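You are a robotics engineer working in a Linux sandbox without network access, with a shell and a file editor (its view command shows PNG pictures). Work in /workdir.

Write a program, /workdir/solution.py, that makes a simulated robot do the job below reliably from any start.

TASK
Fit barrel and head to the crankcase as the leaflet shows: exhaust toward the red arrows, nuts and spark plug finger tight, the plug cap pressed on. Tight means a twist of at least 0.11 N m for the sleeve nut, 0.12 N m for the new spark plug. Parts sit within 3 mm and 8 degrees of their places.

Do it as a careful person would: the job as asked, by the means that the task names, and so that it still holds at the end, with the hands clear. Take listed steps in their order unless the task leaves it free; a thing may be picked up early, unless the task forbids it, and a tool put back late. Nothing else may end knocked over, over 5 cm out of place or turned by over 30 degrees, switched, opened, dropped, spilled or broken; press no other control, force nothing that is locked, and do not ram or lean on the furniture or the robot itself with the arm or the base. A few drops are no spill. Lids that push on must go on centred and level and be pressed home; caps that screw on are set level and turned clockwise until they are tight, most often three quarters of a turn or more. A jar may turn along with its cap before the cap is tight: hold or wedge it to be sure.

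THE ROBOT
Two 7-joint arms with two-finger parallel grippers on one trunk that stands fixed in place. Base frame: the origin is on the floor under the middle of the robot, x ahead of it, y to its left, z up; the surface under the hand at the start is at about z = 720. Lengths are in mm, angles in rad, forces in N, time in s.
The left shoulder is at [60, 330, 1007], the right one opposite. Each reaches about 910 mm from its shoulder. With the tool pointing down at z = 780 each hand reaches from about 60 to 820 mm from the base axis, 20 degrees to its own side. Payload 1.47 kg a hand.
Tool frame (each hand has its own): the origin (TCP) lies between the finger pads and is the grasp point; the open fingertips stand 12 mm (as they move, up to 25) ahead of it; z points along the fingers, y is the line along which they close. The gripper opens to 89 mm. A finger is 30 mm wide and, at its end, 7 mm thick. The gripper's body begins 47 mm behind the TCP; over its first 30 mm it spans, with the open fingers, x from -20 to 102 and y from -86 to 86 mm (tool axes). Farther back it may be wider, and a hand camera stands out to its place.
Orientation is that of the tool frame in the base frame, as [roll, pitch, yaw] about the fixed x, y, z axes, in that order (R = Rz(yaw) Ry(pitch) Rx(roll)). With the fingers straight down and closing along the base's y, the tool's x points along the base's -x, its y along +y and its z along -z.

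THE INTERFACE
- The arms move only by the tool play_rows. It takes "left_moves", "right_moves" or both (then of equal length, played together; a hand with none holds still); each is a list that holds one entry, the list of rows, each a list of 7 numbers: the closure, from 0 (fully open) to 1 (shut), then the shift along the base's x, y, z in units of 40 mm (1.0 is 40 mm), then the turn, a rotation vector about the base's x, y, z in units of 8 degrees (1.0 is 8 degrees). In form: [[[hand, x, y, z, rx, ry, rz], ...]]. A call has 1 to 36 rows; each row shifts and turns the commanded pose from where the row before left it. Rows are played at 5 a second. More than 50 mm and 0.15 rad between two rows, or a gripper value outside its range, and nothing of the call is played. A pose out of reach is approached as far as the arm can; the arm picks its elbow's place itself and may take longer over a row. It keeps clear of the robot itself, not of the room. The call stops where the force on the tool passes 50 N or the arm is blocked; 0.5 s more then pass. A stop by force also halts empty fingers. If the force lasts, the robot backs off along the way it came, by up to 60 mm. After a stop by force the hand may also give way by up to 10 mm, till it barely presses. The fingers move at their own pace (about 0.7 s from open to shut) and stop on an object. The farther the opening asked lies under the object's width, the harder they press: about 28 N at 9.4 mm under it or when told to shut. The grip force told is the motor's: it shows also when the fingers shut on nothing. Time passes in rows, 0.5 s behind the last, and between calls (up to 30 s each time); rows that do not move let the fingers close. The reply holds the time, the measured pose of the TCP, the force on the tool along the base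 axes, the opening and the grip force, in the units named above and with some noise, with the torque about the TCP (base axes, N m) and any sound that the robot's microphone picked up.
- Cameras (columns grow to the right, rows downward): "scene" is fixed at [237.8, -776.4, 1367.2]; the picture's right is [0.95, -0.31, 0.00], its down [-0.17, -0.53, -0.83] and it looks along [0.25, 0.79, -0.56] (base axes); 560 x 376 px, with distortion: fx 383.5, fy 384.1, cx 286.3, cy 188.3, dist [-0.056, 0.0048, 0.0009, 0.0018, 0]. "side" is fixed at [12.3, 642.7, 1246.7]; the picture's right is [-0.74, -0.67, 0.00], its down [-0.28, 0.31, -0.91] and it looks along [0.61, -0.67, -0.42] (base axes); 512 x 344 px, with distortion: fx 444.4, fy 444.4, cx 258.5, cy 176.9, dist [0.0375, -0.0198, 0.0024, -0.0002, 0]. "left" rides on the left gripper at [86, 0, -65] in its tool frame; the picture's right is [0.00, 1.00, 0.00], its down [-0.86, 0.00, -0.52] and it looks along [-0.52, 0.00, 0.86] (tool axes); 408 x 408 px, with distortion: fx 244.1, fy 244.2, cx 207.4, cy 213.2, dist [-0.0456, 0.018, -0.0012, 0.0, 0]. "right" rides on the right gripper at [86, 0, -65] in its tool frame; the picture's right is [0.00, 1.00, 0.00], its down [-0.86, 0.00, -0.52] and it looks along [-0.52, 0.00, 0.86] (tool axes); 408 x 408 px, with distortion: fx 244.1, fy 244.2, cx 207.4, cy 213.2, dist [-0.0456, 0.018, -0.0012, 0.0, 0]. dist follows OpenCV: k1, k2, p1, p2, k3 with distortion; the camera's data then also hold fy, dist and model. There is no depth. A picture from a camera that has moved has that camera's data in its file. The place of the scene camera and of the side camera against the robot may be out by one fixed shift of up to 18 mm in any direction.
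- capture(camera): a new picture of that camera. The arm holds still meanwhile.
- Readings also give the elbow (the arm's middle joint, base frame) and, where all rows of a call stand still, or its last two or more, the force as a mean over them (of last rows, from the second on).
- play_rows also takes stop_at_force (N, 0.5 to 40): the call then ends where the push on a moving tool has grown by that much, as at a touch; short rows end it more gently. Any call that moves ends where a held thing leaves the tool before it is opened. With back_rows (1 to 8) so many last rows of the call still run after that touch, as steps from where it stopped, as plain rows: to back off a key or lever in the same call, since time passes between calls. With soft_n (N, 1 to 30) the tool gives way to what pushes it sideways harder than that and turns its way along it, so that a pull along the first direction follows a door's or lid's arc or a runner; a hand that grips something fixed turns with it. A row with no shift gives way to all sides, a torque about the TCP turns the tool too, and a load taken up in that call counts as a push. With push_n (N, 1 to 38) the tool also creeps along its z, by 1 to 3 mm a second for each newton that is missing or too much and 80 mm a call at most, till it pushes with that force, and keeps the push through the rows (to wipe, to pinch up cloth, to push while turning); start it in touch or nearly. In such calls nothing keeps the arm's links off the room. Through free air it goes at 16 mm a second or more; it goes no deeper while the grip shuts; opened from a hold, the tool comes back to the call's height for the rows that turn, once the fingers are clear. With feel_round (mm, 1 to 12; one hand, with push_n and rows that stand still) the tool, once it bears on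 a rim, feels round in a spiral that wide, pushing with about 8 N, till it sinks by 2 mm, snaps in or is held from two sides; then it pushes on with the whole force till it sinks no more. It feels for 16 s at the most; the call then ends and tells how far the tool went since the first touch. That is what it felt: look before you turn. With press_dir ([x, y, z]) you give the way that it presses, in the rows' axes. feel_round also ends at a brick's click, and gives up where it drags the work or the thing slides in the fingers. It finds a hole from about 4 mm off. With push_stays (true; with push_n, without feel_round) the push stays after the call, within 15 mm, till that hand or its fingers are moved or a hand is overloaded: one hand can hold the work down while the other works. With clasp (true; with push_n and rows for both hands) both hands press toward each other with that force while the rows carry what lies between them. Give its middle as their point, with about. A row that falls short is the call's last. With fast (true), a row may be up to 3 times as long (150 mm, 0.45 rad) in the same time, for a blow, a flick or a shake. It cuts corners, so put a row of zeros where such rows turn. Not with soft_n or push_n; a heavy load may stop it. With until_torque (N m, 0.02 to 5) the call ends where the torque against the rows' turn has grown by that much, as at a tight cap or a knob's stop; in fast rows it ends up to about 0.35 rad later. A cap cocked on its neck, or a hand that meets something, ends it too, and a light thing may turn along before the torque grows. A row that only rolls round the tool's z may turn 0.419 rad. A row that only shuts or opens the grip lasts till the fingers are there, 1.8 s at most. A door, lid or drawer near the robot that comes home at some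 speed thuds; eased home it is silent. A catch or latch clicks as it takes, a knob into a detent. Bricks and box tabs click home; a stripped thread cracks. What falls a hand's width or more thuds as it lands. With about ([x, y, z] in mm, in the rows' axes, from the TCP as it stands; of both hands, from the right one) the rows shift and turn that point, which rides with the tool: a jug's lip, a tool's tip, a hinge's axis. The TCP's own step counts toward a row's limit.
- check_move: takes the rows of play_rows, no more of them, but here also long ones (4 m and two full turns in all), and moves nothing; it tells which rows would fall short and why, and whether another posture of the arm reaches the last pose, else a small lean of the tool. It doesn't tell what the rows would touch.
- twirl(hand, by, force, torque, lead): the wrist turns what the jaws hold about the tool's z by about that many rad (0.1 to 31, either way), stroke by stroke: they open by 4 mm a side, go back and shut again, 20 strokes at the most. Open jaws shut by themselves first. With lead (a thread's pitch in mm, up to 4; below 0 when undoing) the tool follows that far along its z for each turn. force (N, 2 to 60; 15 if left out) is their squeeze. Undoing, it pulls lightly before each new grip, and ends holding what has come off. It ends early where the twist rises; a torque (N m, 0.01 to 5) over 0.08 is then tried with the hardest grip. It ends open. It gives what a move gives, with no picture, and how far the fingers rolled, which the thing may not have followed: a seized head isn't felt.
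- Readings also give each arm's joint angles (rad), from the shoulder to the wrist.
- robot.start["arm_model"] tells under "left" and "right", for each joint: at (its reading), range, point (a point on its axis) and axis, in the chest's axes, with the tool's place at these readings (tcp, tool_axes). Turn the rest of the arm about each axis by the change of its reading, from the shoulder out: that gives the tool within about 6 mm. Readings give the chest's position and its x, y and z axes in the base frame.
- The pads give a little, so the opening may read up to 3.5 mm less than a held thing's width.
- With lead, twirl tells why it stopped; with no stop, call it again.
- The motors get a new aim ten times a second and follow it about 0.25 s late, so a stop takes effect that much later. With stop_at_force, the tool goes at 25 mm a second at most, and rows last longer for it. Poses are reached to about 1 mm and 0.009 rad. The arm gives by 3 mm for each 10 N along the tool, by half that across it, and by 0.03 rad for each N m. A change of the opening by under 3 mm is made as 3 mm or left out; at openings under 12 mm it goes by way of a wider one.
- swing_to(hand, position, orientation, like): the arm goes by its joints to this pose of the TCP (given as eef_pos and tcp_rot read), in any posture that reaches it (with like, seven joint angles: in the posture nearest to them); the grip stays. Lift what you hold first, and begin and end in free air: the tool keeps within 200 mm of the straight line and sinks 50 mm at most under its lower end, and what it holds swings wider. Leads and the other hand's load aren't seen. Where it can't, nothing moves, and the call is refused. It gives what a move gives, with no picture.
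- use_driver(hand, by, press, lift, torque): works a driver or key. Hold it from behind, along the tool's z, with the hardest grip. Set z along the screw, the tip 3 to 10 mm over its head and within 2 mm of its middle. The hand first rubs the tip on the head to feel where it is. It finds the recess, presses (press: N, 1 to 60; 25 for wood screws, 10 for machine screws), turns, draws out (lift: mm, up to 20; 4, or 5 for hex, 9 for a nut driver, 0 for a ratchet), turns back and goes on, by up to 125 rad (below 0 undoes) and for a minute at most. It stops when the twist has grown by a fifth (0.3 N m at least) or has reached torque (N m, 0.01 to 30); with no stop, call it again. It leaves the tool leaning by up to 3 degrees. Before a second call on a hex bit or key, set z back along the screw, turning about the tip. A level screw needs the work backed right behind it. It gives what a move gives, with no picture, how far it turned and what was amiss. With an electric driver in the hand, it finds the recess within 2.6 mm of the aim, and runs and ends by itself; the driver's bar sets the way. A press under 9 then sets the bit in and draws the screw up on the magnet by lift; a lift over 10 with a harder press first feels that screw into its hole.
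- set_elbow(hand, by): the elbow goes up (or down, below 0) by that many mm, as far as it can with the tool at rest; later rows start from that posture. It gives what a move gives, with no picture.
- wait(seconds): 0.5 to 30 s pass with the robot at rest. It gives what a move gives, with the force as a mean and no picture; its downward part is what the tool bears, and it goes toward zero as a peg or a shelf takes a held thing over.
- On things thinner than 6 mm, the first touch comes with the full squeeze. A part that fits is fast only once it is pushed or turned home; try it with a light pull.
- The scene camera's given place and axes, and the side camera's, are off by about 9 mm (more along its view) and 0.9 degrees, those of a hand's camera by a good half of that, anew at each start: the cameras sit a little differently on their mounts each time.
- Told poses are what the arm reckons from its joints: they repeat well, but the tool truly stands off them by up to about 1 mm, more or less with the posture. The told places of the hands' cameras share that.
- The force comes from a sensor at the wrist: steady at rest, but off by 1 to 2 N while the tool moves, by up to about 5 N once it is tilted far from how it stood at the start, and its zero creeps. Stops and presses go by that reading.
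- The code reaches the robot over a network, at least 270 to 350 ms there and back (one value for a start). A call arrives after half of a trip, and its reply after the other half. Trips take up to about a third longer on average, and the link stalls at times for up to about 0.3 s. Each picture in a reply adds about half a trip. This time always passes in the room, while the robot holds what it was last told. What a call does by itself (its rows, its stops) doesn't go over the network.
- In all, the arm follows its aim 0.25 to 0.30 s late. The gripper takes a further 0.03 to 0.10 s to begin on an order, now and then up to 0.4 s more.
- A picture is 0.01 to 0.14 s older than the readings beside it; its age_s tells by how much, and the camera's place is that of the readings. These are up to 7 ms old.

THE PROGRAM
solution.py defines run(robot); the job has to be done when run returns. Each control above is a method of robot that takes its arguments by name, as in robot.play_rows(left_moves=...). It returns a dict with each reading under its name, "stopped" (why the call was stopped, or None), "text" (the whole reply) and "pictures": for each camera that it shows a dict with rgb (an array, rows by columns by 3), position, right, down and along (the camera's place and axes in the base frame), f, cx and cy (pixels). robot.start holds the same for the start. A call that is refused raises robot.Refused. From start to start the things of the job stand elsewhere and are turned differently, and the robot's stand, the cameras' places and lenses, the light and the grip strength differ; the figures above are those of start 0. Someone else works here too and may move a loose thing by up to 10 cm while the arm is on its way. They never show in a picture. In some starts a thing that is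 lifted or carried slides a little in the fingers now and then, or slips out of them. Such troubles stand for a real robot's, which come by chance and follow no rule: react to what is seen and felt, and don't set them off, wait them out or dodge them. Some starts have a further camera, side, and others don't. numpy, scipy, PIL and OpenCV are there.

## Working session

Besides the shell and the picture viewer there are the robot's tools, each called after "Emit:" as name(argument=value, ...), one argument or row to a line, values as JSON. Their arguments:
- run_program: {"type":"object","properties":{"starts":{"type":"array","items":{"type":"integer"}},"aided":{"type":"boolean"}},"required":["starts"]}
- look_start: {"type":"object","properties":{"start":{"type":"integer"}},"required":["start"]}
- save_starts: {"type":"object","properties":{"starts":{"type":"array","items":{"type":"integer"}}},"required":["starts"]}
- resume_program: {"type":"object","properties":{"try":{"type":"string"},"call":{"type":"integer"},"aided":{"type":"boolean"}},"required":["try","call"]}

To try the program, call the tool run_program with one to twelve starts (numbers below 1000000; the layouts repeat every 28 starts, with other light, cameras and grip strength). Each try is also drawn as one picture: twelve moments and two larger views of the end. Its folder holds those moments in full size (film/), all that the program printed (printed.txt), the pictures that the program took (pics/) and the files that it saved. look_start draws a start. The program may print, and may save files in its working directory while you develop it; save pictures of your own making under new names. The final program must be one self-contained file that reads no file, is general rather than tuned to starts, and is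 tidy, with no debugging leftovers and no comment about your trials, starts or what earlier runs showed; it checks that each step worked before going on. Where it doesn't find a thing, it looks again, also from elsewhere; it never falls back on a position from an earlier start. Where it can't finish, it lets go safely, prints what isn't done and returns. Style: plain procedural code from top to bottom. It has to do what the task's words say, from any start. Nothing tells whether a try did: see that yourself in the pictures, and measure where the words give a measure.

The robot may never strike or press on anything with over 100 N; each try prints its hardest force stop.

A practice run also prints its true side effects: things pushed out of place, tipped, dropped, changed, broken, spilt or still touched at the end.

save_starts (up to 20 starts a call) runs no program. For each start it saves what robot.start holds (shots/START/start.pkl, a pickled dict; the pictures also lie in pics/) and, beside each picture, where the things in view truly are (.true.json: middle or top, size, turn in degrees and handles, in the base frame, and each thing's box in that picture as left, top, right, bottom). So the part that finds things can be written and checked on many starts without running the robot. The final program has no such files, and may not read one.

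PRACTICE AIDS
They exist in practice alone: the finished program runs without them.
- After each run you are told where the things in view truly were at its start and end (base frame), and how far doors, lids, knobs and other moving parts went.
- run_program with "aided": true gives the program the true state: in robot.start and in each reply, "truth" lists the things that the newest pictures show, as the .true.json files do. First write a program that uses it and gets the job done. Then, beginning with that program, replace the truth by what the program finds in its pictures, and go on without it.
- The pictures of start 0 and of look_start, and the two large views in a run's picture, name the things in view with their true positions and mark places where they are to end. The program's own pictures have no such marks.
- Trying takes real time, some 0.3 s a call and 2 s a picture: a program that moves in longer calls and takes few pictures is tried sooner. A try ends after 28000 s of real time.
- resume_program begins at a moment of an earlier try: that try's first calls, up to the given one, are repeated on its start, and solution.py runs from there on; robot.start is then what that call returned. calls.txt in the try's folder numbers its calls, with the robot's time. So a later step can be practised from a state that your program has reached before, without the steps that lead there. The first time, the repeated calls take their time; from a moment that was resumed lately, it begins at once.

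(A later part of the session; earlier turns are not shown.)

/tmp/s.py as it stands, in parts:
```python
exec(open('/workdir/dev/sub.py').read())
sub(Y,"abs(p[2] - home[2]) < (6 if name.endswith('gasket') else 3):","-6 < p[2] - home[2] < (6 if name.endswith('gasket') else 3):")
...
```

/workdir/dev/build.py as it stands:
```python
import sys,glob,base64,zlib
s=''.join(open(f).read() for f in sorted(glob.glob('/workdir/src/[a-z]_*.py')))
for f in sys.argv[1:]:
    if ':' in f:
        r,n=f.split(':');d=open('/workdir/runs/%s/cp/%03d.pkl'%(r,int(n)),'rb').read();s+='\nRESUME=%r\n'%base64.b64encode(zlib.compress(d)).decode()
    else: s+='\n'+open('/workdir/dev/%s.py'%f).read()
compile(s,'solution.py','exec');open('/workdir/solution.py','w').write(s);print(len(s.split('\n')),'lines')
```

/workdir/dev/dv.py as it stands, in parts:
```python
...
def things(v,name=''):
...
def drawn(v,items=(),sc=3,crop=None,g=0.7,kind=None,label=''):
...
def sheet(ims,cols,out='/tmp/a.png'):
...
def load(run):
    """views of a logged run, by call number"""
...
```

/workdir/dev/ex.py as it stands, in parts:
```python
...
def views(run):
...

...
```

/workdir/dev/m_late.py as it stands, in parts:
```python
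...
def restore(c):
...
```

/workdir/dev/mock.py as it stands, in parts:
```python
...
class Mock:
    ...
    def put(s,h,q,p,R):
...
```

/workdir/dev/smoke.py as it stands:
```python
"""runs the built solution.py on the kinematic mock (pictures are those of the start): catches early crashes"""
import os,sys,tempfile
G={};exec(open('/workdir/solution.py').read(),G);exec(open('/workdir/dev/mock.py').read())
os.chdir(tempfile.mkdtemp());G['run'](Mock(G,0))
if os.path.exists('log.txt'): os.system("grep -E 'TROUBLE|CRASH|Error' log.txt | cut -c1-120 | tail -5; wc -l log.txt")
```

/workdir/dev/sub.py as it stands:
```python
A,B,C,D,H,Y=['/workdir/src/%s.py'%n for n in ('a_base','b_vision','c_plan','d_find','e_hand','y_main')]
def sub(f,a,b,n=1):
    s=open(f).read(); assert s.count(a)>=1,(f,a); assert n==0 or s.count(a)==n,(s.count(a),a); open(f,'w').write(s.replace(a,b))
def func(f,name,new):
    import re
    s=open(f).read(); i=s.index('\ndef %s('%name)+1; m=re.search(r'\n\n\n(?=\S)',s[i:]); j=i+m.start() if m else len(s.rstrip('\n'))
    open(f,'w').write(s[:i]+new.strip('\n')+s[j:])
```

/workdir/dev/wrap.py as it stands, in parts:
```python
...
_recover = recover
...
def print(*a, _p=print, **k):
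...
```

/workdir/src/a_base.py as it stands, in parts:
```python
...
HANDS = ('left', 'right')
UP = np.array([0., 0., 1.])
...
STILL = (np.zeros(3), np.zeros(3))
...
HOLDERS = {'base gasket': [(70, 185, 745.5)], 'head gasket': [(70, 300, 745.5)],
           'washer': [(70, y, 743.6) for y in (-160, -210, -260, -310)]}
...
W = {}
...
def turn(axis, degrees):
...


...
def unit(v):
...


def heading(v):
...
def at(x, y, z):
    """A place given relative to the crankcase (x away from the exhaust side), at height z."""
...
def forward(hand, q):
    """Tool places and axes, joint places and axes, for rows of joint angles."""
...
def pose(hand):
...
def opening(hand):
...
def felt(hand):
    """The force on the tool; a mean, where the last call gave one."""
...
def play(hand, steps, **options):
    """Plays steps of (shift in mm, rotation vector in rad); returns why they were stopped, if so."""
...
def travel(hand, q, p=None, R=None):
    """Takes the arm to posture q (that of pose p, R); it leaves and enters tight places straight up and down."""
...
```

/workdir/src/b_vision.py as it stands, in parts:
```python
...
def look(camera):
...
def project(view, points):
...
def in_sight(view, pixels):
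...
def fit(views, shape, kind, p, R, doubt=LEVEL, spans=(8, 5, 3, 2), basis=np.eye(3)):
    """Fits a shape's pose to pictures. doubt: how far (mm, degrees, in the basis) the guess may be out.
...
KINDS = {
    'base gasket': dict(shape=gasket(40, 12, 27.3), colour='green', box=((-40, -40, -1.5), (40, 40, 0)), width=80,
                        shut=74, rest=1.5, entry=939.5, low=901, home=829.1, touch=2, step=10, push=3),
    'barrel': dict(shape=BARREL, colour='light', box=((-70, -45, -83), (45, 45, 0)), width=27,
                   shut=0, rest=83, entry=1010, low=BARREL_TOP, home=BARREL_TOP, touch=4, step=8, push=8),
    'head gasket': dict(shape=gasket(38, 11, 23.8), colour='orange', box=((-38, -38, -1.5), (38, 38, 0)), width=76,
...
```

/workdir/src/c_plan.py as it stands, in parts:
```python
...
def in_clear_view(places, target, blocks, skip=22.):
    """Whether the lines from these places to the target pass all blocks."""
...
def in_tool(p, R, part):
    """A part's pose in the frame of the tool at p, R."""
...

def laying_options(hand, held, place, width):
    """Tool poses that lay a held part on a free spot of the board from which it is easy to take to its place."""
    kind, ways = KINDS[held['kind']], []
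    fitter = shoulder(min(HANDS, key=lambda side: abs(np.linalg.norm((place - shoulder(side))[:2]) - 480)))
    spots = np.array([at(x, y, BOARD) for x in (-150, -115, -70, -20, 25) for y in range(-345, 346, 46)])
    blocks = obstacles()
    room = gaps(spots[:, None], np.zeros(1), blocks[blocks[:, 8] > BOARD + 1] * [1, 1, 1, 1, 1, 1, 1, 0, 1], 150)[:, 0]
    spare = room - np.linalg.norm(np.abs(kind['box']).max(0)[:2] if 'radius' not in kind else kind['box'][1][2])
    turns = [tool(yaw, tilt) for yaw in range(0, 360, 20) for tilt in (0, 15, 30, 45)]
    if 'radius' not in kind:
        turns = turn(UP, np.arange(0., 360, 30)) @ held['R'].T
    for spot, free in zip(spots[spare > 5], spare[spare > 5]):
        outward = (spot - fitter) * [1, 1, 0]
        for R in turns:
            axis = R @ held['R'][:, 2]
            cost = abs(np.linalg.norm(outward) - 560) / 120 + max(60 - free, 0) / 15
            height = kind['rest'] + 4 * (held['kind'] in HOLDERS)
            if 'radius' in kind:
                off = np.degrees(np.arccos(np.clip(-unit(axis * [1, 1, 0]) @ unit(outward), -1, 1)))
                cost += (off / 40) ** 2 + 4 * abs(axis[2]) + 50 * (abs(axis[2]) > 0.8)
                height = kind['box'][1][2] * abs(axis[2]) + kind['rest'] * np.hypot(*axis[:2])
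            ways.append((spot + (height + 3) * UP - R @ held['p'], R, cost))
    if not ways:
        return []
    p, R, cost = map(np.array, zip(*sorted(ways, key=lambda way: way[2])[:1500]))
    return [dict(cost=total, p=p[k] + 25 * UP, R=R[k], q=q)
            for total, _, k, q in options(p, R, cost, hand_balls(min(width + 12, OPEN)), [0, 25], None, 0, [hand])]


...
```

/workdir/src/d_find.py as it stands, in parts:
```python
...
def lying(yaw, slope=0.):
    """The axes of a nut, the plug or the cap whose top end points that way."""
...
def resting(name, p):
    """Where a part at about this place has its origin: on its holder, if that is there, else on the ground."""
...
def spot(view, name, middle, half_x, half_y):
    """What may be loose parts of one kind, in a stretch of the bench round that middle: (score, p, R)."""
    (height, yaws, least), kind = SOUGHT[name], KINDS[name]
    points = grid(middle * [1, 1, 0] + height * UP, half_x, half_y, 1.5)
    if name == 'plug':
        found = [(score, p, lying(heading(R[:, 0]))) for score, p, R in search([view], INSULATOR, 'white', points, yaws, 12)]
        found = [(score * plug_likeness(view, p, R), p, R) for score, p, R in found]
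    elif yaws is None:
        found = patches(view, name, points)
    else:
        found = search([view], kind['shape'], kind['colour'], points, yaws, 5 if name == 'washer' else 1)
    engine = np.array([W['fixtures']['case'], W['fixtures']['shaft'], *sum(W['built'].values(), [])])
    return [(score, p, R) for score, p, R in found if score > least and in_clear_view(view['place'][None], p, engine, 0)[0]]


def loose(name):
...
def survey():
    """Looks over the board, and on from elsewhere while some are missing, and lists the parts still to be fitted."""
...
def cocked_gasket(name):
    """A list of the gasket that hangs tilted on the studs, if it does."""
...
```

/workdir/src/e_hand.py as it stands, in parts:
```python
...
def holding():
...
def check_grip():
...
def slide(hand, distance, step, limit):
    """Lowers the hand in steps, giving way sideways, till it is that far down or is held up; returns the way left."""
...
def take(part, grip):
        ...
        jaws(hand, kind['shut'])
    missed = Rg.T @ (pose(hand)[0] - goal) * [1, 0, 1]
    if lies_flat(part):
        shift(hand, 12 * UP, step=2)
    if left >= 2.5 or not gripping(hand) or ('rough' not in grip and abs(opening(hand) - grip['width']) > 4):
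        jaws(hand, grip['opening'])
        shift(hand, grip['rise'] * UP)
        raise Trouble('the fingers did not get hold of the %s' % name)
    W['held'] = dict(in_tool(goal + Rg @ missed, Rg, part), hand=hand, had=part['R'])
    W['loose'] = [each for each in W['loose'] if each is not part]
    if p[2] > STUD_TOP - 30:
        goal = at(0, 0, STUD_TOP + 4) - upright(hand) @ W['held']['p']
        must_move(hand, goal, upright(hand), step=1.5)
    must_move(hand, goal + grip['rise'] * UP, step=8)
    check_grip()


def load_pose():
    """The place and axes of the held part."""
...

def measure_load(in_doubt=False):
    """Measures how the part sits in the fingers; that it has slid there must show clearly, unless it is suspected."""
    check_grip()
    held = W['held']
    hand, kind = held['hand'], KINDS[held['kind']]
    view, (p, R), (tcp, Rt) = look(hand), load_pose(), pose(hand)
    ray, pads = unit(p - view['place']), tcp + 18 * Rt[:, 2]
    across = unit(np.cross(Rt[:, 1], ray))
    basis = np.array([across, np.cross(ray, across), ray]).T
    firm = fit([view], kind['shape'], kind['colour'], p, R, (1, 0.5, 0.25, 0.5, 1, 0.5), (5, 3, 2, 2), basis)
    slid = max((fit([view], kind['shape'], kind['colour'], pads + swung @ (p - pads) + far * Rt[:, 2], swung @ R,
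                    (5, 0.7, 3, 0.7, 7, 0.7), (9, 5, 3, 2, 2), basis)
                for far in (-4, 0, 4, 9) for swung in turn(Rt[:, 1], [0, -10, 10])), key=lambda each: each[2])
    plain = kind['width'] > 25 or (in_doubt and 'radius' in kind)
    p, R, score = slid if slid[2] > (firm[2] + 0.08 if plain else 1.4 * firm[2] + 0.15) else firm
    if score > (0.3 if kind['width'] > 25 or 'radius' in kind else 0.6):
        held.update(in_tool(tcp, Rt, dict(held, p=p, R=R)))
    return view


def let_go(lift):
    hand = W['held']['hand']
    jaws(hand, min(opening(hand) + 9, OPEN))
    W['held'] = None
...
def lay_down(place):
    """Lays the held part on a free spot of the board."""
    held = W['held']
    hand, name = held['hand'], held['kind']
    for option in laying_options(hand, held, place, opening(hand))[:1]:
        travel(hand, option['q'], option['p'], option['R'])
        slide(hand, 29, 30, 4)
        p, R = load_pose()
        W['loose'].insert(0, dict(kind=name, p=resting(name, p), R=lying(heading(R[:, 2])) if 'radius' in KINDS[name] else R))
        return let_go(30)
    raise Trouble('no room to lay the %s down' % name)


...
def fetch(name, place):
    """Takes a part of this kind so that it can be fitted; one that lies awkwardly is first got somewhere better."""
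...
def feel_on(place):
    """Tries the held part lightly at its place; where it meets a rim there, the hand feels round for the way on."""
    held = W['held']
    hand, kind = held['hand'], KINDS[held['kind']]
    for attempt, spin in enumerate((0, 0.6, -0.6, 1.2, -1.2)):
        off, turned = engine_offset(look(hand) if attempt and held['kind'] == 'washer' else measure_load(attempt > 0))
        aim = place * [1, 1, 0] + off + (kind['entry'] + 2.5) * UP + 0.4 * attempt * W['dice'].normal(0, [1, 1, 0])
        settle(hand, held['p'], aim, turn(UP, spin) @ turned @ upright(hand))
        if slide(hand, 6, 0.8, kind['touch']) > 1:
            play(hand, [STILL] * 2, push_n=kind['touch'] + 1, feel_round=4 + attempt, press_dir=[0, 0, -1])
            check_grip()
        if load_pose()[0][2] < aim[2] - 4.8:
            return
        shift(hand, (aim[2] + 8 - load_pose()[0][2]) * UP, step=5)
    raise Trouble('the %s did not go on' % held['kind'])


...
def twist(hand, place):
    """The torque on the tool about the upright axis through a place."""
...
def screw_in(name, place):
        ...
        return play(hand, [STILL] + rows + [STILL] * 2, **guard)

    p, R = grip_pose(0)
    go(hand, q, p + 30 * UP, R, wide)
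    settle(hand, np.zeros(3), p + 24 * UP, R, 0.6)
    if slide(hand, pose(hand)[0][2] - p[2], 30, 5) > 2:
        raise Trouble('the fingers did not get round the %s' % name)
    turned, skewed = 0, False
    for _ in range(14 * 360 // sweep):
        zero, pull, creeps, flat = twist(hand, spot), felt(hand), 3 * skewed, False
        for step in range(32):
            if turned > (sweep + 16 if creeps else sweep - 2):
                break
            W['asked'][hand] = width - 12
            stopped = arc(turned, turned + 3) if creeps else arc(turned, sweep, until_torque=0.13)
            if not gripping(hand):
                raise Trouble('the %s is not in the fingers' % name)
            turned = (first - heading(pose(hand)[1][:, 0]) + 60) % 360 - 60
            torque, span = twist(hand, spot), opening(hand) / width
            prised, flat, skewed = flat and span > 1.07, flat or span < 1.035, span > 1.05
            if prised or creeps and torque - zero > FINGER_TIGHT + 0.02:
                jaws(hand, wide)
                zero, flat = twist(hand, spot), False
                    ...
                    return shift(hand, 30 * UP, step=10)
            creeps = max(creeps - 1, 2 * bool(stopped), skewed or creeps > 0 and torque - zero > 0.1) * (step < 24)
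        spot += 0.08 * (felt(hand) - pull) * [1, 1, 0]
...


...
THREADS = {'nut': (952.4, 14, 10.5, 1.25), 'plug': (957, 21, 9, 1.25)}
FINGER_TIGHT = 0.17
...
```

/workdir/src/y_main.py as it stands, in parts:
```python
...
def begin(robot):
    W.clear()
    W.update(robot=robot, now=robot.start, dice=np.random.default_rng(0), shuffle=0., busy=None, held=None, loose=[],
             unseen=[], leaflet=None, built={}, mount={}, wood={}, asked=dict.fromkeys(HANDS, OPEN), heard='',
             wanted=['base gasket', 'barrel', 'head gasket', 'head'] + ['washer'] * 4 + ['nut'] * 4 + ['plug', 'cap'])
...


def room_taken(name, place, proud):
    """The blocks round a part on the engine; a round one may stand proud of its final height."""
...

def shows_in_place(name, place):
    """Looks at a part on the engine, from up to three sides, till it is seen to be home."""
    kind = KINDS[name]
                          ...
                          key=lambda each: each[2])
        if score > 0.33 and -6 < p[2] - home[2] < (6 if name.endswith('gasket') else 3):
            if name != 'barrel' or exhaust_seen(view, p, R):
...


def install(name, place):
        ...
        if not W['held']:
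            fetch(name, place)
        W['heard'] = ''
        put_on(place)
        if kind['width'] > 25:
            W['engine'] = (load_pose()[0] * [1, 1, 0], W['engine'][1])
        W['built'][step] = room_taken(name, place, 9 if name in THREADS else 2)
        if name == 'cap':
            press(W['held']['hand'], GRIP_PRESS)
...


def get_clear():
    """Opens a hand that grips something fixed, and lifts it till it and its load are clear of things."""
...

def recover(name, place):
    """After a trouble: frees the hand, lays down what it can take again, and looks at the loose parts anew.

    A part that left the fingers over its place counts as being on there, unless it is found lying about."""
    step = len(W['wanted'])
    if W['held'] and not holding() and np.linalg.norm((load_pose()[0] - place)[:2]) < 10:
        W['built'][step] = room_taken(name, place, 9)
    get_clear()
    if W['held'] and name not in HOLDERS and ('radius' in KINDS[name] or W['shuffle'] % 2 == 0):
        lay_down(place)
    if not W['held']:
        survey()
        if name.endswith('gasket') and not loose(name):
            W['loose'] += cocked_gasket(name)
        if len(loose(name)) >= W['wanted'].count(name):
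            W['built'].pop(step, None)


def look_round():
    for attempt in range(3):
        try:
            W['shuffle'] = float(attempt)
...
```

```bash
cd /workdir; for f in runs/0[23]*_start*/log.txt; do awk -v r=$(basename $(dirname $f)) '/ load /{k=$4" "$5} /DONE/{d++} /TROUBLE/ && /left the to|slipped/{sub(/\[.*/,"",k); print r, $1, "done="d-1, k, $NF}' $f; done | cut -c1-120; ls runs | cut -d_ -f1 | uniq -c | tr '\n' ' '
```

```text
026_start30 162 done=2 barrel  take
026_start30 221 done=3 head  travel<put_on
026_start53 86 done=1 base gasket take
026_start53 328 done=5 washer  check_grip<take
029_start39 474 done=-1 washer  travel<put_on
031_start91 876 done=10 nut  travel<lay_down
031_start91 1011 done=11 nut  travel<put_on
031_start95 210 done=3 head  travel<put_on
031_start98 165 done=2 head gasket check_grip<slide<feel_on<put_on
033_start98 206 done=-1  take
033_start98 245 done=-1  take
033_start98 322 done=-1  take
033_start98 362 done=-1  take
033_start98 411 done=-1 head gasket travel<put_on
033_start98 452 done=-1 head gasket take
033_start98 495 done=-1 head gasket take
033_start98 530 done=-1 head gasket take
035_start121 397 done=8 nut  travel<put_on
035_start125 89 done=1 base gasket take
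035_start125 618 done=10 nut  take
035_start129 825 done=11 nut  travel<lay_down
035_start132 174 done=3 head  travel<put_on
035_start133 760 done=7 washer  settle<feel_on<put_on
      1 003       1 004       1 005       1 006       1 007       1 008       1 009       1 011       1 012       1 013       1 014       6 015       4 016       1 017       1 018       1 019       1 020      12 021       1 022       8 023       2 024      12 025      12 026       1 027       1 028       1 029       1 030      12 031       1 032       1 033       1 034      12 035 
```

```bash
cd /workdir; for r in 026_start30 026_start53 029_start39 031_start95 035_start125 035_start132; do echo "== $r"; grep -E "TROUBLE|DONE (base|head|barrel|washer)|HEARD" runs/$r/log.txt | cut -c1-100 | sed 's/the \(right\|left\) \(arm\|hand\) did not get where it was sent//' | head -12; done
```

```text
== 026_start30
97 156 DONE base gasket cpu 12
153 257 DONE barrel cpu 14
162 275 TROUBLE  (stopped in row 4 (left hand): the held 
210 352 DONE head gasket cpu 22
221 373 TROUBLE  (stopped (left hand): the held thing left
270 452 DONE head cpu 30
306 509 DONE washer cpu 31
342 559 DONE washer cpu 32
379 616 DONE washer cpu 34
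393 636 TROUBLE the washer cannot be fitted in this grip put_on
395 638 TROUBLE the washer cannot be fitted in this grip put_on
397 640 TROUBLE the washer cannot be fitted in this grip put_on
== 026_start53
74 118 DONE base gasket cpu 11
86 142 TROUBLE  (stopped in row 5 (left hand): the held t
150 251 DONE barrel cpu 20
185 308 DONE head gasket cpu 22
189 313 TROUBLE the head is not where it was take
250 405 DONE head cpu 29
317 500 DONE washer cpu 31
328 519 TROUBLE the washer slipped out of the fingers check_grip<take
378 586 DONE washer cpu 32
439 671 DONE washer cpu 34
487 738 DONE washer cpu 35
915 1563 TROUBLE no free way for the right arm travel<lay_down
== 029_start39
474 715 HEARD thud
474 715 TROUBLE  (stopped (right hand): the held thing le
487 735 TROUBLE no way to take the washer plan_shifting
498 754 TROUBLE no way to take the washer plan_shifting
509 774 TROUBLE no way to take the washer plan_shifting
521 794 TROUBLE no way to take the washer plan_shifting
533 816 TROUBLE no way to take the washer plan_shifting
545 836 TROUBLE no way to take the washer plan_shifting
545 836 TROUBLE the washer could not be fitted run<<module><_run_code<_run_module_as_main
== 031_start95
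86 140 DONE base gasket cpu 12
148 248 DONE barrel cpu 14
199 325 DONE head gasket cpu 15
210 343 HEARD thud
210 343 TROUBLE  (stopped (left hand): the held thing left
262 430 DONE head cpu 23
300 488 DONE washer cpu 24
335 540 DONE washer cpu 26
369 596 DONE washer cpu 27
403 646 DONE washer cpu 28
768 1534 TROUBLE no pose from which to look at [ 813. -398.  742.] look_at<examine_rod
768 1534 TROUBLE no pose from which to look at [ 813. -398.  742.] look_at<examine_rod
== 035_start125
76 124 DONE base gasket cpu 10
89 148 TROUBLE  (stopped in row 5 (right hand): the held
155 262 DONE barrel cpu 21
160 274 TROUBLE the head gasket is not where it was take
210 352 DONE head gasket cpu 28
248 414 DONE head cpu 30
280 463 DONE washer cpu 31
314 515 DONE washer cpu 32
345 567 DONE washer cpu 33
385 628 DONE washer cpu 34
538 944 TROUBLE swing_to was refused: it found no way there; nothing moved travel<put_on
618 1137 TROUBLE  (stopped in row 3 (right hand): the he
== 035_start132
75 122 DONE base gasket cpu 10
129 216 DONE barrel cpu 12
162 271 DONE head gasket cpu 13
174 291 HEARD thud
174 291 TROUBLE  (stopped (left hand): the held thing left
234 390 DONE head cpu 24
266 444 DONE washer cpu 25
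299 496 DONE washer cpu 26
333 546 DONE washer cpu 27
367 593 DONE washer cpu 28
431 710 TROUBLE swing_to was refused: it found no way there; nothing moved travel<put_on
989 1885 HEARD snap
```

```bash
cd /workdir; cat dev/x_flat.py | head -60; grep -l lies_flat runs/*/solution.py | head -3; ls runs/026_start53 runs/029_start39
```

```text
def true(name):
    hand=W['busy'];v=look(hand);T=LOG['truth'];T=T['things'] if isinstance(T,dict) else T
    return [(np.array(t['centre']),t['tilt']) for t in T if name in t['name']]
_settle=settle;OFF=[np.zeros(3)]
def settle(hand,point,place,R,within=0.4):
    return _settle(hand,point,place+(OFF[0] if 'feel_on' in where() else 0),R,within)
_do=do_job
def do_job():
    place=at(*STUDS[3])
    fetch('washer',place);held=W['held'];hand=held['hand'];measure_load()
    o=laying_options(hand,held,place,16.8)[0];lay_down(place);log('RES laid',*sum(true('washer'),()))
    part=W['loose'][0];R0=pose(hand)[1];spot=part['p'].copy();ok=False
    for force,tilt in ((1.5,0),(4,0),(9,0),(4,10),(15,0)):
        v=look(hand);q,_,sc=fit([v],WASHER,'steel',spot,np.eye(3),(6,6,0,0,0,0),(12,8,5,3,2));spot=q
        g,Rg=pinch(q,heading(R0[:,0]),tilt,1,16.8);settle(hand,np.zeros(3),g+8*UP,Rg);jaws(hand,22);slide(hand,5,2,3);slide(hand,16,0.8,force);z=pose(hand)[0]-g;f=felt(hand)
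        jaws(hand,0);w=opening(hand);f2=felt(hand);shift(hand,15*UP,step=4)
        log('RES flat',force,tilt,float(sc),z,f,w,f2,opening(hand),*sum(true('washer'),()))
        if opening(hand)>12:
            W['held']=dict(in_tool(g+z,Rg,dict(part,p=q)),hand=hand,had=part['R']);W['loose'].pop(0);shift(hand,20*UP);break
        jaws(hand,28);shift(hand,20*UP)
    OFF[0]=np.array([1.5,-1.5,0])
    if not W['held']:
        W['wanted'].pop(0);W['wanted'].pop(0)
    _do()
runs/031_start107/solution.py
runs/031_start109/solution.py
runs/031_start85/solution.py
runs/026_start53:
calls.txt
cp
film
film.png
log.txt
pics
printed.txt
solution.py
views.pkl

runs/029_start39:
calls.txt
cp
film
film.png
log.txt
pics
printed.txt
solution.py
views.pkl
```

```bash
cd /workdir; grep -h RES runs/02[2-9]*/log.txt runs/03*/log.txt | cut -c1-150 | head -20; grep -l RES runs/*/log.txt; sed -n 1,5p dev/x_flat.py >/dev/null; cat dev/m_late.py | head -40
```

```text
361 559 RES poke (1.2, 0) [615.2 -53.5 934.7] [-1.9 -0.6 2.4] -1.30 [1.2 1.5 -0.3] 11
380 584 RES poke (0, -1.2) [615.1 -53.8 934.8] [-2.4 0.8 1.8] -0.70 [1.6 1.4 0.4] 11
392 600 RES poke (-1, 1) [614.5 -52.9 936.2] [-0.3 -0.9 0.7] -0.10 [0.5 1.6 -0.2] 12
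409 622 RES poke (2, 0.5) [617.3 -52.2 937.7] [-1.8 0.5 7.3] 1.40 [1.4 1.1 0.1] 21
426 645 RES poke (0, 2.2) [616.3 -52.5 937.1] [-1.8 -2.5 6.6] 0.90 [1.1 1 0] 22
433 658 RES feel (1.5, 0) 7s [615.2 -53.4 935.2] [-1.4 -0.4 3.3] stopped in row 2 (right hand): it sank and bears again, or is held from two sides; th
437 669 RES feel (0, -2) 8s [615.1 -53.4 934.7] [-0.6 -0.2 3.5] stopped in row 2 (right hand): it sank and bears again, or is held from two sides; the
444 679 RES feel (-2, 2) 4s [614.8 -53 935.1] [0 -1 3.1] stopped in row 2 (right hand): it sank and bears again, or is held from two sides; the comman
449 695 RES feel (3, 1) 12s [615.1 -53.4 935] [-0.8 0.2 3.7] stopped in row 2 (right hand): it sank and bears again, or is held from two sides; the co
460 713 RES feel (0, 3.5) 7s [614.8 -53.1 934.9] [-0.6 -1.4 3.4] stopped in row 2 (right hand): it sank and bears again, or is held from two sides; th
467 722 RES feel (-2, -1) 3s [615.1 -53.2 934.5] [0 -0.3 4.5] stopped in row 2 (right hand): it sank and bears again, or is held from two sides; the c
348 546 RES laid [494 44 733] 0
365 568 RES flat 1.50 0 1.00 [-0.1 -0.3 -0.7] [-0.9 -0.8 2.6] 0.00 [-1 -0.6 5] 0.00 [493 45 733] 0
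388 599 RES flat 4 0 1.00 [0.2 -0.3 -0.7] [-2 -1.8 5.2] 0.00 [-1.1 -1.4 6.5] 0.00 [494 45 733] 0
413 633 RES flat 9 0 1.00 [0.3 0.3 -0.6] [-3.4 -2.6 9.8] 0.00 [-1.7 -1.1 9.8] 0.00 [492 46 733] 0
435 662 RES flat 4 10 1.00 [-0.3 0.5 -0.6] [-1.2 -1.3 5] 0.00 [-0.9 0 5.4] 0.00 [492 47 733] 0
470 709 RES flat 15 0 1.00 [-0.1 0.2 -0.8] [-3 -2.4 16.9] 16.10 [-2 -2.9 16.9] 16.10 [489 45 738] 0
runs/027_start39/log.txt
runs/029_start39/log.txt
exec(open('/workdir/dev/dv.py').read())
exec(open('/workdir/dev/mock.py').read())
exec(open('/workdir/dev/wrap.py').read().replace("open('log.txt', 'a')","open('/tmp/log.txt', 'a')").replace("open('views.pkl', 'wb')","open('/tmp/views.pkl', 'wb')"))
from builtins import print
open('/tmp/log.txt','w')
V=load('024_start0');m=Mock(globals(),0);begin(m)
def restore(c):
    W.update(pickle.load(open('/workdir/runs/024_start0/cp/%03d.pkl'%c,'rb')));W['heard']='';W['built']={};place_engine(*W['engine'])
    all_=['base gasket', 'barrel', 'head gasket', 'head'] + ['washer'] * 4 + ['nut'] * 4 + ['plug', 'cap']
    for k,n in enumerate(all_[:14-len(W['wanted'])]): W['built'][14-k]=room_taken(n,at(*STUDS[k%4]) if n in('nut','washer') else at(0,0,0),0)
real=look_at
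for c,n,k in ((80,'base gasket',0),(263,'barrel',0),(300,'head gasket',0),(334,'head',0),(391,'washer',0),(334,'washer',1),(512,'washer',3),(627,'nut',0),(699,'nut',1),(783,'nut',2),(627,'nut',3),(993,'plug',0),(860,'plug',0),(1103,'cap',0),(993,'cap',0)):
    restore(c);look_at=lambda *a,**k:V[c]
    print(c,n,shows_in_place(n,at(*STUDS[k]) if n in('nut','washer') else at(0,0,0)),end='; ')
look_at=real
restore(993);W['built'][1]=room_taken('cap',at(0,0,0),2)
for h in HANDS: m.put(h,W['home'][h],*[x[0] for x in forward(h,W['home'][h][None])[:2]])
W['now']=m.r
try: press_cap(at(0,0,0))
except Trouble as e: print(e)
W['built'].pop(1)
m.width=lambda h:0
restore(860);W['built'][2]=room_taken('plug',at(0,0,0),9);m.width=lambda h:21
try: screw_in('plug',at(0,0,0))
except Trouble as e: print(e)
W['built'].pop(2)
restore(993);m.width=lambda h:20
W['loose']=[dict(kind='cap',p=np.array([419,40,742.]),R=lying(185))]
g=plan_fitting(W['loose'][0],at(0,0,0));h=g['hand'];go(h,g['q'],g['p']+24*UP,g['R'],30);jaws(h,8)
W['held']=dict(in_tool(g['p'],g['R'],W['loose'].pop()),hand=h,had=np.eye(3))
shows_in_place=lambda *a:True;press_cap=lambda *a:0
install('cap',at(0,0,0));finish();print('ok')
```

```bash
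cd /workdir; cat > /tmp/e.py <<'E'
exec(open('/workdir/dev/sub.py').read())
func(H,'measure_load','''
def measure_load(in_doubt=False):
    """Measures how the part sits in the fingers; that it has slid there must show clearly, unless it is suspected.

    Too little of a washer shows to tell that, so its way onto the stud is left to the sense of touch."""
    check_grip()
    held = W['held']
    hand, kind = held['hand'], KINDS[held['kind']]
    view, (p, R), (tcp, Rt) = look(hand), load_pose(), pose(hand)
    ray, pads = unit(p - view['place']), tcp + 18 * Rt[:, 2]
    across = unit(np.cross(Rt[:, 1], ray))
    basis = np.array([across, np.cross(ray, across), ray]).T
    best = fit([view], kind['shape'], kind['colour'], p, R, (1, 0.5, 0.25, 0.5, 1, 0.5), (5, 3, 2, 2), basis)
    if held['kind'] != 'washer':
        slid = max((fit([view], kind['shape'], kind['colour'], pads + swung @ (p - pads) + far * Rt[:, 2], swung @ R,
                        (5, 0.7, 3, 0.7, 7, 0.7), (9, 5, 3, 2, 2), basis)
                    for far in (-4, 0, 4, 9) for swung in turn(Rt[:, 1], [0, -10, 10])), key=lambda each: each[2])
        if slid[2] > (best[2] + 0.08 if in_doubt or kind['width'] > 25 else 1.4 * best[2] + 0.15):
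            best = slid
    if best[2] > (0.6 if held['kind'] == 'washer' else 0.3):
        held.update(in_tool(tcp, Rt, dict(held, p=best[0], R=best[1])))
    return view
''')
sub(H,'''        if slide(hand, 6, 0.8, kind['touch']) > 1:
            play(hand, [STILL] * 2, push_n=kind['touch'] + 1, feel_round=4 + attempt, press_dir=[0, 0, -1])
            check_grip()
        if load_pose()[0][2] < aim[2] - 4.8:
            return
''','''        caught = False
        if slide(hand, 6, 0.8, kind['touch']) > 1:
            stopped = play(hand, [STILL] * 2, push_n=kind['touch'] + 1, feel_round=4 + attempt, press_dir=[0, 0, -1])
            caught = held['kind'] == 'washer' and 'two sides' in str(stopped)
            check_grip()
        if load_pose()[0][2] < aim[2] - (3.5 if caught else 4.8):
            return
''')
sub(H,'''    for option in laying_options(hand, held, place, opening(hand))[:1]:
        travel(hand, option['q'], option['p'], option['R'])
        slide(hand, 29, 30, 4)
        p, R = load_pose()
        W['loose'].insert(0, dict(kind=name, p=resting(name, p), R=lying(heading(R[:, 2])) if 'radius' in KINDS[name] else R))
        return let_go(30)
''','''    for above in (3, 15):
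        for option in laying_options(hand, held, place, opening(hand), above)[:1]:
            travel(hand, option['q'], option['p'], option['R'])
            slide(hand, 26 + above, 30, 4)
            p, R = load_pose()
            R = lying(heading(R[:, 2])) if 'radius' in KINDS[name] else R
            W['loose'].insert(0, dict(kind=name, p=resting(name, p), R=R))
            return let_go(30)
''')
sub(C,"def laying_options(hand, held, place, width):","def laying_options(hand, held, place, width, above=3):")
sub(C,"(height + 3) * UP","(height + above) * UP")
sub(H,"    for _ in range(14 * 360 // sweep):\n        zero, pull, creeps, flat = twist(hand, spot), felt(hand), 3 * skewed, False",
"    for done in range(0, 14 * 360, sweep):\n        zero, pull, creeps, flat = twist(hand, spot), felt(hand), 3 * (skewed or done > 8 * 360), False")
sub(H,"if prised or creeps and torque - zero > FINGER_TIGHT + 0.02:","if prised or (creeps or not stopped) and torque - zero > FINGER_TIGHT + 0.02:")
sub(H,"skewed or creeps > 0 and torque - zero > 0.1)","skewed or torque - zero > 0.1)")
sub(D,"""    engine = np.array([W['fixtures']['case'], W['fixtures']['shaft'], *sum(W['built'].values(), [])])
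    return [(score, p, R) for score, p, R in found if score > least and in_clear_view(view['place'][None], p, engine, 0)[0]]""",
"""    solid = np.array([*map(W['fixtures'].get, ('case', 'shaft', 'far clutter')), *sum(W['built'].values(), [])])
    return [(score, p, R) for score, p, R in found if score > least and in_clear_view(view['place'][None], p, solid, 0)[0]]""")
E
python /tmp/e.py; grep -h -o "feel_on<put_on .*" runs/03[15]*/log.txt | sed 's/[0-9.]\+/N/g' | sort | uniq -c | sort -rn | head; cat > /tmp/w.py <<'E'
exec(open('/workdir/dev/dv.py').read())
for r in ('035_start129','035_start116','031_start95'):
    D=pickle.load(open('/workdir/runs/%s/views.pkl'%r,'rb'));v=D['views'][-1];c,R=v['engine']
    for p in ([800,-420],[845,-394],[850,-376],[813,-398]): print(r,p,((np.r_[p,0]-c)@R)[:2].round())
E
python /tmp/w.py
```

```text
    176 feel_on<put_on 
    154 feel_on<put_on  row N : it sank and bears again, or is held from two sides
035_start129 [800, -420] [ 160. -394.]
035_start129 [845, -394] [ 204. -368.]
035_start129 [850, -376] [ 209. -350.]
035_start129 [813, -398] [ 172. -372.]
035_start116 [800, -420] [ 105. -445.]
035_start116 [845, -394] [ 150. -419.]
035_start116 [850, -376] [ 155. -402.]
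035_start116 [813, -398] [ 118. -423.]
031_start95 [800, -420] [ 157. -394.]
031_start95 [845, -394] [ 202. -368.]
031_start95 [850, -376] [ 207. -350.]
031_start95 [813, -398] [ 170. -372.]
```

```bash
cd /workdir; cat > /tmp/w.py <<'E'
exec(open('/workdir/dev/dv.py').read())
ims=[]
for r,p,a,b in (('035_start129',[800,-420,742],1030,1104),('035_start116',[845,-394,742],1103,1150)):
    V=load(r)
    for c,v in V.items():
        if a<c<b and v['hand']:
            uv=project(v,np.array(p,float))
            if in_sight(v,uv) and len(ims)<(2 if '129' in r else 4): ims.append(drawn(v,crop=(50,*uv),label=str(c)))
print([(t['name'],t['centre']) for t in things(v)])
sheet(ims,4)
E
python /tmp/w.py
```

```text
[('base gasket', [695.0, 20.0, 834.0]), ('cylinder barrel', [681.0, 22.0, 865.0]), ('head gasket', [692.0, 22.0, 907.0]), ('finned head', [691.0, 23.0, 927.0]), ('sleeve nut', [665.0, 51.0, 939.0]), ('sleeve nut', [719.0, 50.0, 941.0]), ('sleeve nut', [663.0, -2.0, 941.0]), ('sleeve nut', [717.0, -4.0, 943.0]), ('new spark plug', [690.0, 24.0, 967.0]), ('plug cap', [688.0, -249.0, 742.0]), ('brake drum', [912.0, -391.0, 738.0]), ('clutch cover', [656.0, -667.0, 740.0]), ('crankcase half', [901.0, -585.0, 759.0]), ('hammer', [985.0, -177.0, 861.0]), ('gear shaft', [1075.0, -424.0, 742.0])]
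```

View /tmp/a.png

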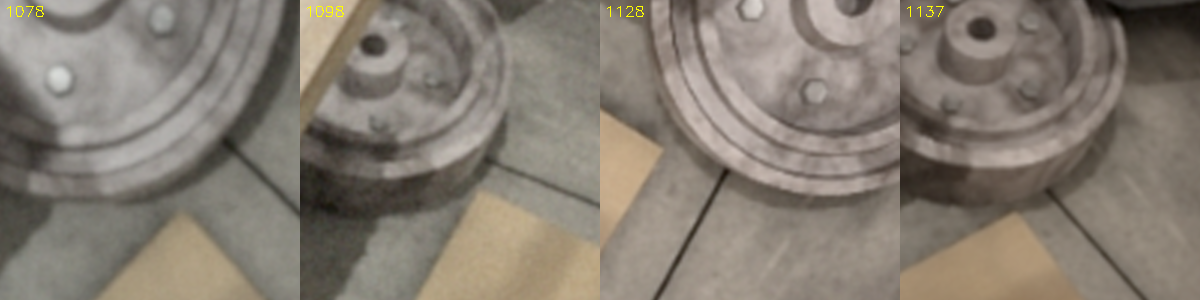

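```bash
cd /workdir; cat > /tmp/e.py <<'E'
exec(open('/workdir/dev/sub.py').read())
sub(Y,'''def shows_in_place(name, place):
    """Looks at a part on the engine, from up to three sides, till it is seen to be home."""''','''def shows_in_place(name, place, proud=3):
    """Looks at a part on the engine, from up to three sides, till it is seen to be home or at most that far above."""''')
sub(Y,"(6 if name.endswith('gasket') else 3):","proud + 3 * name.endswith('gasket'):")
func(Y,'recover','''
def recover(name, place):
    """After a trouble: frees the hand, lays down what it can take again, and looks at the loose parts anew.

    A part that left the fingers over its place counts as being on there, unless it is found lying about."""
    step = len(W['wanted'])
    if W['held'] and not holding() and np.linalg.norm((load_pose()[0] - place)[:2]) < 10:
        W['left on'] = step
    if W['left on'] == step:
        W['built'][step] = room_taken(name, place, 9)
    get_clear()
    if W['held'] and name not in HOLDERS and ('radius' in KINDS[name] or W['shuffle'] % 2 == 0):
        lay_down(place)
    if not W['held']:
        survey()
        if name.endswith('gasket') and not loose(name):
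            W['loose'] += cocked_gasket(name)
        if step in W['built'] and len(loose(name)) >= W['wanted'].count(name):
            if 'radius' not in KINDS[name] or not shows_in_place(name, place, 14):
                del W['built'][step]
''')
sub(Y,"""            fetch(name, place)
        W['heard'] = ''
""","""            fetch(name, place)
        W['heard'], W['left on'] = '', None
""")
sub(Y,"""        W['built'][step] = room_taken(name, place, 9 if name in THREADS else 2)
""","""        W['built'][step], W['left on'] = room_taken(name, place, 9 if name in THREADS else 2), step
""")
sub(Y,"'left on'","'placed'",0)
sub(Y,"busy=None, held=None, loose=[],\n             unseen=[],","busy=None, held=None, placed=None,\n             loose=[], unseen=[],")
E
python /tmp/e.py; sed -n 5,12p src/y_main.py; sed -n '/^def install/,/^def look_round/p' src/y_main.py
```

```text
def begin(robot):
    W.clear()
    W.update(robot=robot, now=robot.start, dice=np.random.default_rng(0), shuffle=0., busy=None, held=None, placed=None,
             loose=[], unseen=[], leaflet=None, built={}, mount={}, wood={}, asked=dict.fromkeys(HANDS, OPEN), heard='',
             wanted=['base gasket', 'barrel', 'head gasket', 'head'] + ['washer'] * 4 + ['nut'] * 4 + ['plug', 'cap'])
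    learn_arms(robot.start)
    W['home'] = {hand: inverse(hand, shoulder(hand)[None] * [1, 1.7, 1] + [190, 0, 90],
                               tool(40 * np.sign(shoulder(hand)[1]))[None])[0][0] for hand in HANDS}
def install(name, place):
    """Fits one part and checks it; what an earlier attempt got done is not done again."""
    kind, step = KINDS[name], len(W['wanted'])
    if step not in W['built']:
        if not W['held']:
            fetch(name, place)
        W['heard'], W['placed'] = '', None
        put_on(place)
        if kind['width'] > 25:
            W['engine'] = (load_pose()[0] * [1, 1, 0], W['engine'][1])
        W['built'][step], W['placed'] = room_taken(name, place, 9 if name in THREADS else 2), step
        if name == 'cap':
            press(W['held']['hand'], GRIP_PRESS)
        let_go(kind['entry'] - kind['low'] + 14)
    if name in THREADS:
        screw_in(name, place)
    if name == 'cap' and 'snap' not in W['heard']:
        press_cap(place)
    if not shows_in_place(name, place):
        raise Trouble('the %s does not show in its place' % name)
    W['built'][step] = room_taken(name, place, 0)


def get_clear():
    """Opens a hand that grips something fixed, and lifts it till it and its load are clear of things."""
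    hand = W['busy']
    play(hand, [STILL] * 3)
    if W['held'] and (not holding() or len(W['wanted']) in W['built']):
        W['held'] = None
    if not W['held'] and gripping(hand):
        jaws(hand, min(opening(hand) + 9, OPEN))
    for _ in range(6):
        if W['held'] and np.linalg.norm((load_pose()[0] - at(0, 0, 0))[:2]) < 50:
            rise = KINDS[W['held']['kind']]['entry'] + 14 - load_pose()[0][2]
            if rise > 2:
                shift(hand, rise * UP, step=5, stop_at_force=12)


def recover(name, place):
    """After a trouble: frees the hand, lays down what it can take again, and looks at the loose parts anew.

    A part that left the fingers over its place counts as being on there, unless it is found lying about."""
    step = len(W['wanted'])
    if W['held'] and not holding() and np.linalg.norm((load_pose()[0] - place)[:2]) < 10:
        W['placed'] = step
    if W['placed'] == step:
        W['built'][step] = room_taken(name, place, 9)
    get_clear()
    if W['held'] and name not in HOLDERS and ('radius' in KINDS[name] or W['shuffle'] % 2 == 0):
        lay_down(place)
    if not W['held']:
        survey()
        if name.endswith('gasket') and not loose(name):
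            W['loose'] += cocked_gasket(name)
        if step in W['built'] and len(loose(name)) >= W['wanted'].count(name):
            if 'radius' not in KINDS[name] or not shows_in_place(name, place, 14):
                del W['built'][step]


def look_round():
```

```bash
cd /workdir; cat > /tmp/e.py <<'E'
exec(open('/workdir/dev/sub.py').read())
sub(Y,"W['heard'], W['placed'] = '', None","W['heard'] = ''")
sub(H,"""    W['held'] = dict(in_tool(goal + Rg @ missed, Rg, part), hand=hand, had=part['R'])
""","""    W['held'], W['placed'] = dict(in_tool(goal + Rg @ missed, Rg, part), hand=hand, had=part['R']), None
""")
E
python /tmp/e.py; python dev/build.py wrap; python dev/smoke.py 2>&1 | tail -3; python dev/m_late.py 2>&1 | tail -4; cat > /tmp/r.py <<'E'
exec(open('/workdir/dev/m_late.py').read().split("real=look_at")[0])
# recover logic with a mock
restore(860);W['placed']=None
for h in HANDS: m.put(h,W['home'][h],*[x[0] for x in forward(h,W['home'][h][None])[:2]])
W['now']=m.r;W['busy']='left';W['held']=None;m.width=lambda h:0
step=len(W['wanted']);W['placed']=step;W['built'][step]=room_taken('plug',at(0,0,0),9)
def survey(): W['loose']=[dict(kind='plug',p=at(0,100,742),R=lying(0))]
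for c in (993,860):
    look_at=lambda *a,**k:V[c]
    _recover('plug',at(0,0,0));print(c,W['wanted'],step in W['built'])
E
python /tmp/r.py
```

```text
1966 lines
130 188 TROUBLE the work was not found look_round
159 log.txt
130: Stopped: the work was not found. Not done: base gasket, barrel, head gasket, head, washer, washer, washer, washer, nut, nut, nut, nut, plug, cap.
80 base gasket True; 263 barrel True; 300 head gasket True; 334 head True; 391 washer True; 334 washer False; 512 washer True; 627 nut True; 699 nut True; 783 nut True; 627 nut False; 993 plug True; 860 plug False; 1103 cap True; 993 cap False; the cap did not snap on
the plug did not get tight
ok
993 ['plug', 'cap'] True
860 ['plug', 'cap'] False
```

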